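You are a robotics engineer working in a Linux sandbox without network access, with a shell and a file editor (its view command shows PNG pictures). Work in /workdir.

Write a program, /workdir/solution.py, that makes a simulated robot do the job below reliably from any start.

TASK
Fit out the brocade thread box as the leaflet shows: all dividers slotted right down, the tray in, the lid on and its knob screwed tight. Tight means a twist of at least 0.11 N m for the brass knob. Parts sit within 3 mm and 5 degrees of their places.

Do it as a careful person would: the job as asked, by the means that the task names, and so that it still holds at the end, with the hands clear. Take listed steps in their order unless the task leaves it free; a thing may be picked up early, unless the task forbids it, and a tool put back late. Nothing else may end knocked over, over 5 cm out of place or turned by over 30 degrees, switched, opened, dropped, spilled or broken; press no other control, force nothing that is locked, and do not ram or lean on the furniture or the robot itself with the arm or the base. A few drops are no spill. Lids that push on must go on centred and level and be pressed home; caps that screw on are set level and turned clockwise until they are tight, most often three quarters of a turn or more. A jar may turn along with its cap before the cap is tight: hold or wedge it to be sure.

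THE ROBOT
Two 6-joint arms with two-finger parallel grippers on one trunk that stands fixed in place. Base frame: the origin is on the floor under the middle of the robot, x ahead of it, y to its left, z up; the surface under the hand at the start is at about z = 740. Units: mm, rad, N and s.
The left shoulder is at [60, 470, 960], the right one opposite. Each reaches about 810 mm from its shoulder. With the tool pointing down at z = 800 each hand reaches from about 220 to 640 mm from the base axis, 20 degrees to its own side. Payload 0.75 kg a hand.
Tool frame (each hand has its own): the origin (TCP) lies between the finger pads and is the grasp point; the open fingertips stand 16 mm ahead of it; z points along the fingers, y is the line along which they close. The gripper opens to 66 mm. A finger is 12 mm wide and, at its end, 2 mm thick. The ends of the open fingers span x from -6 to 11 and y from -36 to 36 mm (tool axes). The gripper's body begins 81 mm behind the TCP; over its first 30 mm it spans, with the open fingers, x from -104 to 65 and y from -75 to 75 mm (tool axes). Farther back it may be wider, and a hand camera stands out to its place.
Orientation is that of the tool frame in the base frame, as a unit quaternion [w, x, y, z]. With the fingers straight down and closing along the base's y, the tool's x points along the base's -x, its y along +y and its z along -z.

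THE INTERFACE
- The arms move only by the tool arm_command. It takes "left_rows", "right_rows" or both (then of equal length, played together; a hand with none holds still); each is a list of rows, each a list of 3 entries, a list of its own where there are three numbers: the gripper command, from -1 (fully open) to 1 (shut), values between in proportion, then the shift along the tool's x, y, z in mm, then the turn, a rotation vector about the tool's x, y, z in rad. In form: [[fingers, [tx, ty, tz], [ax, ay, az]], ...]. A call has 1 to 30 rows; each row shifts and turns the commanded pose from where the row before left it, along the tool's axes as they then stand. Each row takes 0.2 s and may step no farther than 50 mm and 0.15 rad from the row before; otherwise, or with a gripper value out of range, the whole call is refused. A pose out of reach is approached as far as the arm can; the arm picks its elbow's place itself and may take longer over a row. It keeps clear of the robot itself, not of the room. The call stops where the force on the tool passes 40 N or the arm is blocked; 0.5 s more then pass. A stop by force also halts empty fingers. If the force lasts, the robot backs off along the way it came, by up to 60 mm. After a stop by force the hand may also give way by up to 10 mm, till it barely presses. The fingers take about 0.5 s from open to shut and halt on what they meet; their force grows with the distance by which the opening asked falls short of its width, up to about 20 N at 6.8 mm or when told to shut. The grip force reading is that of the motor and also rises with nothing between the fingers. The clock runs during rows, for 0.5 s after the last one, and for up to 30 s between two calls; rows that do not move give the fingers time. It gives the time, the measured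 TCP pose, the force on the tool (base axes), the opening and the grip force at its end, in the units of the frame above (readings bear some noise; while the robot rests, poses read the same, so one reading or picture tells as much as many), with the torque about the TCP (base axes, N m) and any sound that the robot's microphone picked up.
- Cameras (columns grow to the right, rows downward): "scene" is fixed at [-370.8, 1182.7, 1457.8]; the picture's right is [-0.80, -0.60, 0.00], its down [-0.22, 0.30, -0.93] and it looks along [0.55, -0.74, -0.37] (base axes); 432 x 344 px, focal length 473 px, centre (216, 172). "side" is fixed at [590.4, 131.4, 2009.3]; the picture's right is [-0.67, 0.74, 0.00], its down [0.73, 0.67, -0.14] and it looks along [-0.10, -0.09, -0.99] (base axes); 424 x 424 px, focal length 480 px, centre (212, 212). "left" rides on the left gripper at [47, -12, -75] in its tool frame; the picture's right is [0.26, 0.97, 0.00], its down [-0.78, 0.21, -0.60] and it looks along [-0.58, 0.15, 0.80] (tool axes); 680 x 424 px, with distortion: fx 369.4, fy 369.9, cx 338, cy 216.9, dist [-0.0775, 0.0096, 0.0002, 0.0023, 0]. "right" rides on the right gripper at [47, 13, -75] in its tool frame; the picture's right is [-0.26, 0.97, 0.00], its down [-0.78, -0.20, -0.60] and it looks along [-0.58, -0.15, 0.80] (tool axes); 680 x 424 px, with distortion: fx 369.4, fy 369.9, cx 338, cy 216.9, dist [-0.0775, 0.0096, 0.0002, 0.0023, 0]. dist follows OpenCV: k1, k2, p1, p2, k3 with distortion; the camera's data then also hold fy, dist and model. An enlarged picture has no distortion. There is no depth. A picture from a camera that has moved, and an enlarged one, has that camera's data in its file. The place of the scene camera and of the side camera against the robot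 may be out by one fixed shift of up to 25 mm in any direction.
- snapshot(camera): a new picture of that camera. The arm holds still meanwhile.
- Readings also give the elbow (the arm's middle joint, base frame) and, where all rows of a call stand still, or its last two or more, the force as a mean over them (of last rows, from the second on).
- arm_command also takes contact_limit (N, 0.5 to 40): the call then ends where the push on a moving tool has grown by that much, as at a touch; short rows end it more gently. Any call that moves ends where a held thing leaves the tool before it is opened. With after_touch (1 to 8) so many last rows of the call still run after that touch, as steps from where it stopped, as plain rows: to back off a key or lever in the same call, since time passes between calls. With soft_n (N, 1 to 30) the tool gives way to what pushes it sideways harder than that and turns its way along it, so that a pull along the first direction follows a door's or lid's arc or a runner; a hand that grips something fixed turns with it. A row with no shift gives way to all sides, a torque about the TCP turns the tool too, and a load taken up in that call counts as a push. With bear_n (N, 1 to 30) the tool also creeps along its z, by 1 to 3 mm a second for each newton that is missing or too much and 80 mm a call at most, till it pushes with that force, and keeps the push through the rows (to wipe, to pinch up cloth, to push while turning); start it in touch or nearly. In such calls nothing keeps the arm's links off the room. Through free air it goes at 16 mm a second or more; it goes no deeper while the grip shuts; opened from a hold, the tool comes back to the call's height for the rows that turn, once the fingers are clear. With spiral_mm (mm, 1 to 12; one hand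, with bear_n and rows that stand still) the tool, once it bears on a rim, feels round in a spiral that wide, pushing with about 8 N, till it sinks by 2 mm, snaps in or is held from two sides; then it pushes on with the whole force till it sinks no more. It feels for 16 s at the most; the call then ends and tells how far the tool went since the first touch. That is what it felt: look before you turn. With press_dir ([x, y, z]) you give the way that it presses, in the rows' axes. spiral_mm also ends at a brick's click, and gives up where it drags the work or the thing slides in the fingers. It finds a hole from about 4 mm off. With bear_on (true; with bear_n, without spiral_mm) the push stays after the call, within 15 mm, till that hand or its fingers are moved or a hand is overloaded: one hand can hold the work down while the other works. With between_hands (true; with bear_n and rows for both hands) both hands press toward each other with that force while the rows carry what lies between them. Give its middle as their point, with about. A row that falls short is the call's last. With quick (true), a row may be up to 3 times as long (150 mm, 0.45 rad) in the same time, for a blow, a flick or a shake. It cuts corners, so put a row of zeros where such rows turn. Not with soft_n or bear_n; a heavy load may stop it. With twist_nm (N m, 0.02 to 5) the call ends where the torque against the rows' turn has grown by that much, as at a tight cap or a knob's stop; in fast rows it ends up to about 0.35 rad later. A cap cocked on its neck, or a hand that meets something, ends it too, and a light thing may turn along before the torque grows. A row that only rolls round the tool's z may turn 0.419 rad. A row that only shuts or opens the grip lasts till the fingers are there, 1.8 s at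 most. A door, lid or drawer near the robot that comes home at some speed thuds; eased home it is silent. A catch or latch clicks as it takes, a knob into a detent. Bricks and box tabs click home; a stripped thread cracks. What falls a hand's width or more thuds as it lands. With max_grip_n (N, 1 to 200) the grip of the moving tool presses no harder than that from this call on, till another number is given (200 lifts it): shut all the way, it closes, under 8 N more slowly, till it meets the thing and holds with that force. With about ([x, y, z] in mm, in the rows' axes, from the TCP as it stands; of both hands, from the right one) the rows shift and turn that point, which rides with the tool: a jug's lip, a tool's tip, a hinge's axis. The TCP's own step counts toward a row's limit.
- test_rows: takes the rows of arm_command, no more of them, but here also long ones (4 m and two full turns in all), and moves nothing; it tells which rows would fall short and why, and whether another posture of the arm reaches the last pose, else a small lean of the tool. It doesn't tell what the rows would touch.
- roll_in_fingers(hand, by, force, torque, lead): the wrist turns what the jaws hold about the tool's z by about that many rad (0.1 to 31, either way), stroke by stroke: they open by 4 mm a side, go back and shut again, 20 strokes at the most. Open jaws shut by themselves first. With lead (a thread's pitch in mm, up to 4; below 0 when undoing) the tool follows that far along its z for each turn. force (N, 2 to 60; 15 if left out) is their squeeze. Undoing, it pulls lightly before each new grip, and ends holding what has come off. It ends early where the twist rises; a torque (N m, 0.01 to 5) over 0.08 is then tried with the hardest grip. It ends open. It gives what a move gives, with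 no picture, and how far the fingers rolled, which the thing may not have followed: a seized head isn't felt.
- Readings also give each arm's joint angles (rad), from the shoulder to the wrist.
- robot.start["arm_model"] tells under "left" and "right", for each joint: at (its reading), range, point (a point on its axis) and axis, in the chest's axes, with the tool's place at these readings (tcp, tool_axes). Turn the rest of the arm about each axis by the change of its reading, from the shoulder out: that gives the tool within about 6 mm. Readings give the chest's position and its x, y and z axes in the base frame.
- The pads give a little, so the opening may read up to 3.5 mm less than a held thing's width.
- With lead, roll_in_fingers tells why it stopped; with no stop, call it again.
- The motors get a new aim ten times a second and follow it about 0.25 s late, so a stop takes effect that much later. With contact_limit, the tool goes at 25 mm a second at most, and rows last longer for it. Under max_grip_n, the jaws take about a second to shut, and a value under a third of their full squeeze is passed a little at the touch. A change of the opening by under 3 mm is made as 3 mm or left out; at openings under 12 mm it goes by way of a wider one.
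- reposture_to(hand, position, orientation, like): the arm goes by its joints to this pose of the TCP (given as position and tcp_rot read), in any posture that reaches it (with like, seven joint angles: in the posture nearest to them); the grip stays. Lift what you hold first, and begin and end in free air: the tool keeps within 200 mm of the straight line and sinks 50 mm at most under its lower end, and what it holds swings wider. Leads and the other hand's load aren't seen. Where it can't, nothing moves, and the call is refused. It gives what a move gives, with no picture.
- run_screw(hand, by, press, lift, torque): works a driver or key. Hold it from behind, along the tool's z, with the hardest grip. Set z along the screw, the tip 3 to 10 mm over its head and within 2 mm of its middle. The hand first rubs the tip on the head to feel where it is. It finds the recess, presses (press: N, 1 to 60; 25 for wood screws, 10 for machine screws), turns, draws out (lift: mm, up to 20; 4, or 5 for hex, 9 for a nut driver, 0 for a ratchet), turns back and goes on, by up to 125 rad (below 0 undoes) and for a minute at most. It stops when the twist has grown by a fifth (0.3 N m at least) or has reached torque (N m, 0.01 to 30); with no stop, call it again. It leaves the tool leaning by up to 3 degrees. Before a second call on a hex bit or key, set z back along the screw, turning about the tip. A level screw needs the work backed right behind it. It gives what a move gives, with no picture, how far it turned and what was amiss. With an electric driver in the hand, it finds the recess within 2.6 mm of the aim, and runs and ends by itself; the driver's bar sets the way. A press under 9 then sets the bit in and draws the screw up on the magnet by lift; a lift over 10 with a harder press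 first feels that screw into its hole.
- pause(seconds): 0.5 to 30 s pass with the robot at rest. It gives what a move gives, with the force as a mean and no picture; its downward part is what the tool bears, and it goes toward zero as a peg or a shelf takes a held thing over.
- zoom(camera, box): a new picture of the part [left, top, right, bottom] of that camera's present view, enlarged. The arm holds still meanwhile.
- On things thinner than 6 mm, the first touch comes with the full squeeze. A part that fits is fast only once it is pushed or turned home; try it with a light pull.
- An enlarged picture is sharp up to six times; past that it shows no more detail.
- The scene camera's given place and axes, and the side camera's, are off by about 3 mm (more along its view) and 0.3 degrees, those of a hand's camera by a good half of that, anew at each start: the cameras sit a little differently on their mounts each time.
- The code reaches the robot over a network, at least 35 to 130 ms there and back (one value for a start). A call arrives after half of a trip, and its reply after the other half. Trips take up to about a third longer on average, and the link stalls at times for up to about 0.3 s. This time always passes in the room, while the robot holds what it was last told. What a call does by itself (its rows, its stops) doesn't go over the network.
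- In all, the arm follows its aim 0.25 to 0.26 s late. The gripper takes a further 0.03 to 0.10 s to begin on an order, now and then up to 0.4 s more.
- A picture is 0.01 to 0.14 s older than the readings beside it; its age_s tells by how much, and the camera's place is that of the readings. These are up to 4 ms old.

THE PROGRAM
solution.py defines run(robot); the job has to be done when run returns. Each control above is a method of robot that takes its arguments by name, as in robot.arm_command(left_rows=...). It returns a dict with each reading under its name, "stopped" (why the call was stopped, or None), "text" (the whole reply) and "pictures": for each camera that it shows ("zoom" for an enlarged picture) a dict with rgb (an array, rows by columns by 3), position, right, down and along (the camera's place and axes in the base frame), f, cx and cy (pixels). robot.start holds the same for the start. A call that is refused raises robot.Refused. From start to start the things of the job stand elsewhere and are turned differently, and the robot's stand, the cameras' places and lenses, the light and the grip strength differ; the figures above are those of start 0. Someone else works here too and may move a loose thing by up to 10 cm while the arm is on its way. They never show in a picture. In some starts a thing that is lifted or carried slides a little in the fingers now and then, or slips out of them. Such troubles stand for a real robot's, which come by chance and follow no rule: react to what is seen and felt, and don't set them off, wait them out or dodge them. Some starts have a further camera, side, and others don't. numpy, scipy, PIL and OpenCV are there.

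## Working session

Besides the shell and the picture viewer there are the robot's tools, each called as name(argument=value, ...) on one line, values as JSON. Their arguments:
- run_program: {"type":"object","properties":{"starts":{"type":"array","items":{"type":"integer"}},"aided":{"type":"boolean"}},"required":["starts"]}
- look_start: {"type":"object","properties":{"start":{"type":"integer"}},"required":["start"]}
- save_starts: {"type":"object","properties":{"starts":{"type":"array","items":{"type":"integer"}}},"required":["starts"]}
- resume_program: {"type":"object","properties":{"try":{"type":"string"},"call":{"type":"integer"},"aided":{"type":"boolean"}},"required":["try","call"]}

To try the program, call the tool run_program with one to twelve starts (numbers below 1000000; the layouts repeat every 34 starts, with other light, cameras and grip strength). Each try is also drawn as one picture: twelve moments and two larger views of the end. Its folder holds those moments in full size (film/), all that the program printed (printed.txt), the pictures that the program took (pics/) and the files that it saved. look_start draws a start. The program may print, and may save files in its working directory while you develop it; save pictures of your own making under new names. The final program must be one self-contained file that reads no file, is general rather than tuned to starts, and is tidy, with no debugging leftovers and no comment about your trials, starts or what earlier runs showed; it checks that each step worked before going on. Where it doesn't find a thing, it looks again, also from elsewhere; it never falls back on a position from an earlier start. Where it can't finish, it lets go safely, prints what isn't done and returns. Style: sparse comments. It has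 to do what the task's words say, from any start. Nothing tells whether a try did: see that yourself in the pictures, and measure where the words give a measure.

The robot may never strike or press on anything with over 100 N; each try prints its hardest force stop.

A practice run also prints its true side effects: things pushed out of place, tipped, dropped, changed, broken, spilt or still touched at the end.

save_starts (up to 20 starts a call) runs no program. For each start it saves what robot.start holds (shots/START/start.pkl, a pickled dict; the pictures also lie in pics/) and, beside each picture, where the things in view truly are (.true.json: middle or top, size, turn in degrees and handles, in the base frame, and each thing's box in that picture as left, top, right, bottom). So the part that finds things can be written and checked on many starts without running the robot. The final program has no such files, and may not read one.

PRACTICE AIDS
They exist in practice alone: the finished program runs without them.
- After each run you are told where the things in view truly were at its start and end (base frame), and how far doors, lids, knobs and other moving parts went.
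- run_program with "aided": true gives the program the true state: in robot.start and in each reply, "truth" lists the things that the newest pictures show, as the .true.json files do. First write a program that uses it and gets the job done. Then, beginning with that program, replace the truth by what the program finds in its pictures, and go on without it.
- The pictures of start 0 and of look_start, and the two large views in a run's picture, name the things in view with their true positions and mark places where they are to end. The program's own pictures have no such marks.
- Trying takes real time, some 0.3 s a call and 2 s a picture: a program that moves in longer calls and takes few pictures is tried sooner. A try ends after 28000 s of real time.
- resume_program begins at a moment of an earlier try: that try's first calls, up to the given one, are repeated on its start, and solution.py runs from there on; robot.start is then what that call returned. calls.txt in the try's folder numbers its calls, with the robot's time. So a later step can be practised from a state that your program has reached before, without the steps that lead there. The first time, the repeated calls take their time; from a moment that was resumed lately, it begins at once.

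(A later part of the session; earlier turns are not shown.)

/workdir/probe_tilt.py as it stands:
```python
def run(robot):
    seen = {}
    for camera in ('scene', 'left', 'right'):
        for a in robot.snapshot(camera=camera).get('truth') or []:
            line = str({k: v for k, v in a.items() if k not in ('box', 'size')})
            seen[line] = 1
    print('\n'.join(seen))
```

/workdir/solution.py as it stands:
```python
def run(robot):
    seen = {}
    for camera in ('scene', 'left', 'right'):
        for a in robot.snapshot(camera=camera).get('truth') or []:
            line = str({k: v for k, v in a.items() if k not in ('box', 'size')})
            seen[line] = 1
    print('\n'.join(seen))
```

View /tmp/pre1049.png

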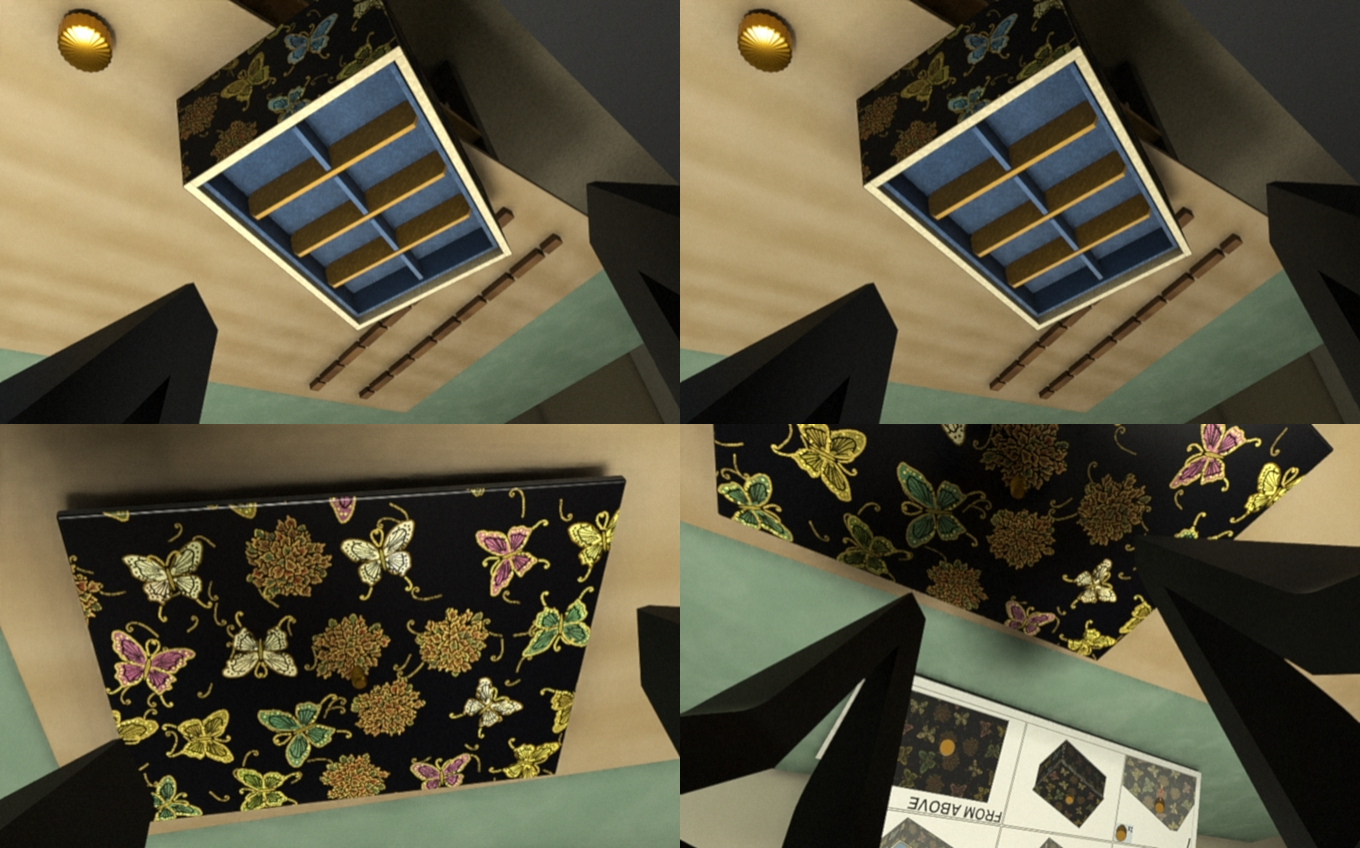

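resume_program(try="107_start1040", call=775, aided=true)

```text
start 1040: the program ran to its end; ended at 1571 s after 3 calls; force stops 0; side effects: none; picture: runs/108_start1040/film.png
truly, at the start (base frame, mm): low divider middle [415.0, 350.0, 757.0], turned -90.0 degrees; cross divider middle [455.0, 350.0, 766.0], turned -90.0 degrees; low divider middle [495.0, 350.0, 757.0], turned -90.0 degrees; cross divider middle [535.0, 350.0, 766.0], turned -90.0 degrees; long divider middle [575.0, 350.0, 766.0], turned -90.0 degrees; low divider middle [615.0, 350.0, 757.0], turned -90.0 degrees; cross divider middle [655.0, 350.0, 766.0], turned -90.0 degrees; long divider middle [695.0, 350.0, 766.0], turned -90.0 degrees; lift-out tray middle [465.0, -170.0, 759.0], turned -87.0 degrees; brocade lid middle [645.0, -170.0, 768.0], turned -92.0 degrees; brass knob middle [414.0, -1.0, 755.0], turned -144.0 degrees; brocade thread box middle [575.0, 90.0, 785.0], turned -90.0 degrees; cartonnage board middle [555.0, 90.0, 749.0], turned -90.0 degrees
truly, at the end (base frame, mm): low divider middle [403.0, 21.0, 804.0], turned 153.0 degrees; cross divider middle [402.0, 21.0, 770.0], turned -26.0 degrees; low divider middle [423.0, 63.0, 805.0], turned -27.0 degrees; cross divider middle [422.0, 63.0, 770.0], turned -26.0 degrees; long divider middle [403.0, 72.0, 770.0], turned -116.0 degrees; low divider middle [444.0, 105.0, 804.0], turned -26.0 degrees; cross divider middle [443.0, 105.0, 770.0], turned -25.0 degrees; long divider middle [442.0, 54.0, 770.0], turned -116.0 degrees; lift-out tray middle [423.0, 63.0, 803.0], turned -116.0 degrees; brocade lid middle [422.0, 63.0, 828.0], turned -117.0 degrees; brass knob middle [422.0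, 63.0, 838.0], turned 78.0 degrees
{'name': 'low divider', 'centre': [403.0, 21.0, 804.0], 'yaw': 153.0, 'tilt': 0, 'foot_top_z': [793.0, 815.0]}
{'name': 'cross divider', 'centre': [402.0, 21.0, 770.0], 'yaw': -26.0, 'tilt': 0, 'foot_top_z': [750.0, 790.0]}
{'name': 'low divider', 'centre': [423.0, 63.0, 805.0], 'yaw': -27.0, 'tilt': 3, 'foot_top_z': [793.0, 816.0]}
{'name': 'cross divider', 'centre': [422.0, 63.0, 770.0], 'yaw': -26.0, 'tilt': 0, 'foot_top_z': [750.0, 790.0]}
{'name': 'long divider', 'centre': [403.0, 72.0, 770.0], 'yaw': -116.0, 'tilt': 0, 'foot_top_z': [750.0, 790.0]}
{'name': 'low divider', 'centre': [444.0, 105.0, 804.0], 'yaw': -26.0, 'tilt': 0, 'foot_top_z': [793.0, 815.0]}
{'name': 'cross divider', 'centre': [443.0, 105.0, 770.0], 'yaw': -25.0, 'tilt': 0, 'foot_top_z': [750.0, 790.0]}
{'name': 'long divider', 'centre': [442.0, 54.0, 770.0], 'yaw': -116.0, 'tilt': 0, 'foot_top_z': [750.0, 790.0]}
{'name': 'lift-out tray', 'centre': [423.0, 63.0, 803.0], 'yaw': -116.0, 'tilt': 0, 'foot_top_z': [790.0, 816.0]}
{'name': 'brocade lid', 'centre': [422.0, 63.0, 828.0], 'yaw': -117.0, 'tilt': 0, 'foot_top_z': [818.0, 838.0]}
{'name': 'brass knob', 'centre': [422.0, 63.0, 838.0], 'yaw': 78.0, 'tilt': 0, 'foot_top_z': [829.0, 847.0]}
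```

```bash
cd /workdir && cp final_e.py solution.py && md5sum solution.py final_e.py
```

```text
2d66e1f5d9dbb3ffc369b50c6746d17f  solution.py
2d66e1f5d9dbb3ffc369b50c6746d17f  final_e.py
```

```bash
cd /workdir && cp probe_tilt.py solution.py
```

```text
(no output)
```

resume_program(try="107_start1043", call=755, aided=true)

```text
start 1043: the program ran to its end; ended at 1503 s after 3 calls; force stops 0; side effects: none; picture: runs/109_start1043/film.png
truly, at the start (base frame, mm): low divider middle [315.0, 250.0, 757.0], turned -90.0 degrees; cross divider middle [355.0, 250.0, 766.0], turned -90.0 degrees; low divider middle [395.0, 250.0, 757.0], turned -90.0 degrees; cross divider middle [435.0, 250.0, 766.0], turned -90.0 degrees; long divider middle [475.0, 250.0, 766.0], turned -90.0 degrees; low divider middle [515.0, 250.0, 757.0], turned -90.0 degrees; cross divider middle [555.0, 250.0, 766.0], turned -90.0 degrees; long divider middle [595.0, 250.0, 766.0], turned -90.0 degrees; lift-out tray middle [333.0, -301.0, 759.0], turned -87.0 degrees; brocade lid middle [545.0, -270.0, 768.0], turned -92.0 degrees; brass knob middle [310.0, -74.0, 755.0], turned 2.0 degrees; brocade thread box middle [475.0, -10.0, 785.0], turned -90.0 degrees; cartonnage board middle [455.0, -10.0, 749.0], turned -90.0 degrees
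truly, at the end (base frame, mm): low divider middle [325.0, -47.0, 804.0], turned -19.0 degrees; cross divider middle [324.0, -45.0, 770.0], turned -19.0 degrees; low divider middle [340.0, -2.0, 805.0], turned -18.0 degrees; cross divider middle [340.0, -1.0, 770.0], turned -19.0 degrees; long divider middle [320.0, 6.0, 770.0], turned -109.0 degrees; low divider middle [356.0, 42.0, 804.0], turned -19.0 degrees; cross divider middle [355.0, 44.0, 770.0], turned -19.0 degrees; long divider middle [360.0, -8.0, 770.0], turned -109.0 degrees; lift-out tray middle [340.0, -2.0, 803.0], turned 71.0 degrees; brocade lid middle [340.0, -1.0, 828.0], turned -110.0 degrees; brass knob middle [340.0, -1.0, 838.0], turned -118.0 degrees
{'name': 'low divider', 'centre': [325.0, -47.0, 804.0], 'yaw': -19.0, 'tilt': 0, 'foot_top_z': [793.0, 815.0]}
{'name': 'cross divider', 'centre': [324.0, -45.0, 770.0], 'yaw': -19.0, 'tilt': 0, 'foot_top_z': [750.0, 790.0]}
{'name': 'low divider', 'centre': [340.0, -2.0, 805.0], 'yaw': -18.0, 'tilt': 2, 'foot_top_z': [793.0, 816.0]}
{'name': 'cross divider', 'centre': [340.0, -1.0, 770.0], 'yaw': -19.0, 'tilt': 0, 'foot_top_z': [750.0, 790.0]}
{'name': 'long divider', 'centre': [320.0, 6.0, 770.0], 'yaw': -109.0, 'tilt': 0, 'foot_top_z': [750.0, 790.0]}
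{'name': 'low divider', 'centre': [356.0, 42.0, 804.0], 'yaw': -19.0, 'tilt': 0, 'foot_top_z': [793.0, 815.0]}
{'name': 'cross divider', 'centre': [355.0, 44.0, 770.0], 'yaw': -19.0, 'tilt': 0, 'foot_top_z': [750.0, 790.0]}
{'name': 'long divider', 'centre': [360.0, -8.0, 770.0], 'yaw': -109.0, 'tilt': 0, 'foot_top_z': [750.0, 790.0]}
{'name': 'lift-out tray', 'centre': [340.0, -2.0, 803.0], 'yaw': 71.0, 'tilt': 0, 'foot_top_z': [790.0, 816.0]}
{'name': 'brocade lid', 'centre': [340.0, -1.0, 828.0], 'yaw': -110.0, 'tilt': 0, 'foot_top_z': [818.0, 838.0]}
{'name': 'brass knob', 'centre': [340.0, -1.0, 838.0], 'yaw': -118.0, 'tilt': 0, 'foot_top_z': [829.0, 847.0]}
```

```bash
cd /workdir && cp final_e.py solution.py && md5sum solution.py final_e.py runs/107_start1049/solution.py && grep -nE "truth|#dev|open\(|pickle|imwrite" solution.py
```

```text
2d66e1f5d9dbb3ffc369b50c6746d17f  solution.py
2d66e1f5d9dbb3ffc369b50c6746d17f  final_e.py
2d66e1f5d9dbb3ffc369b50c6746d17f  runs/107_start1049/solution.py
```

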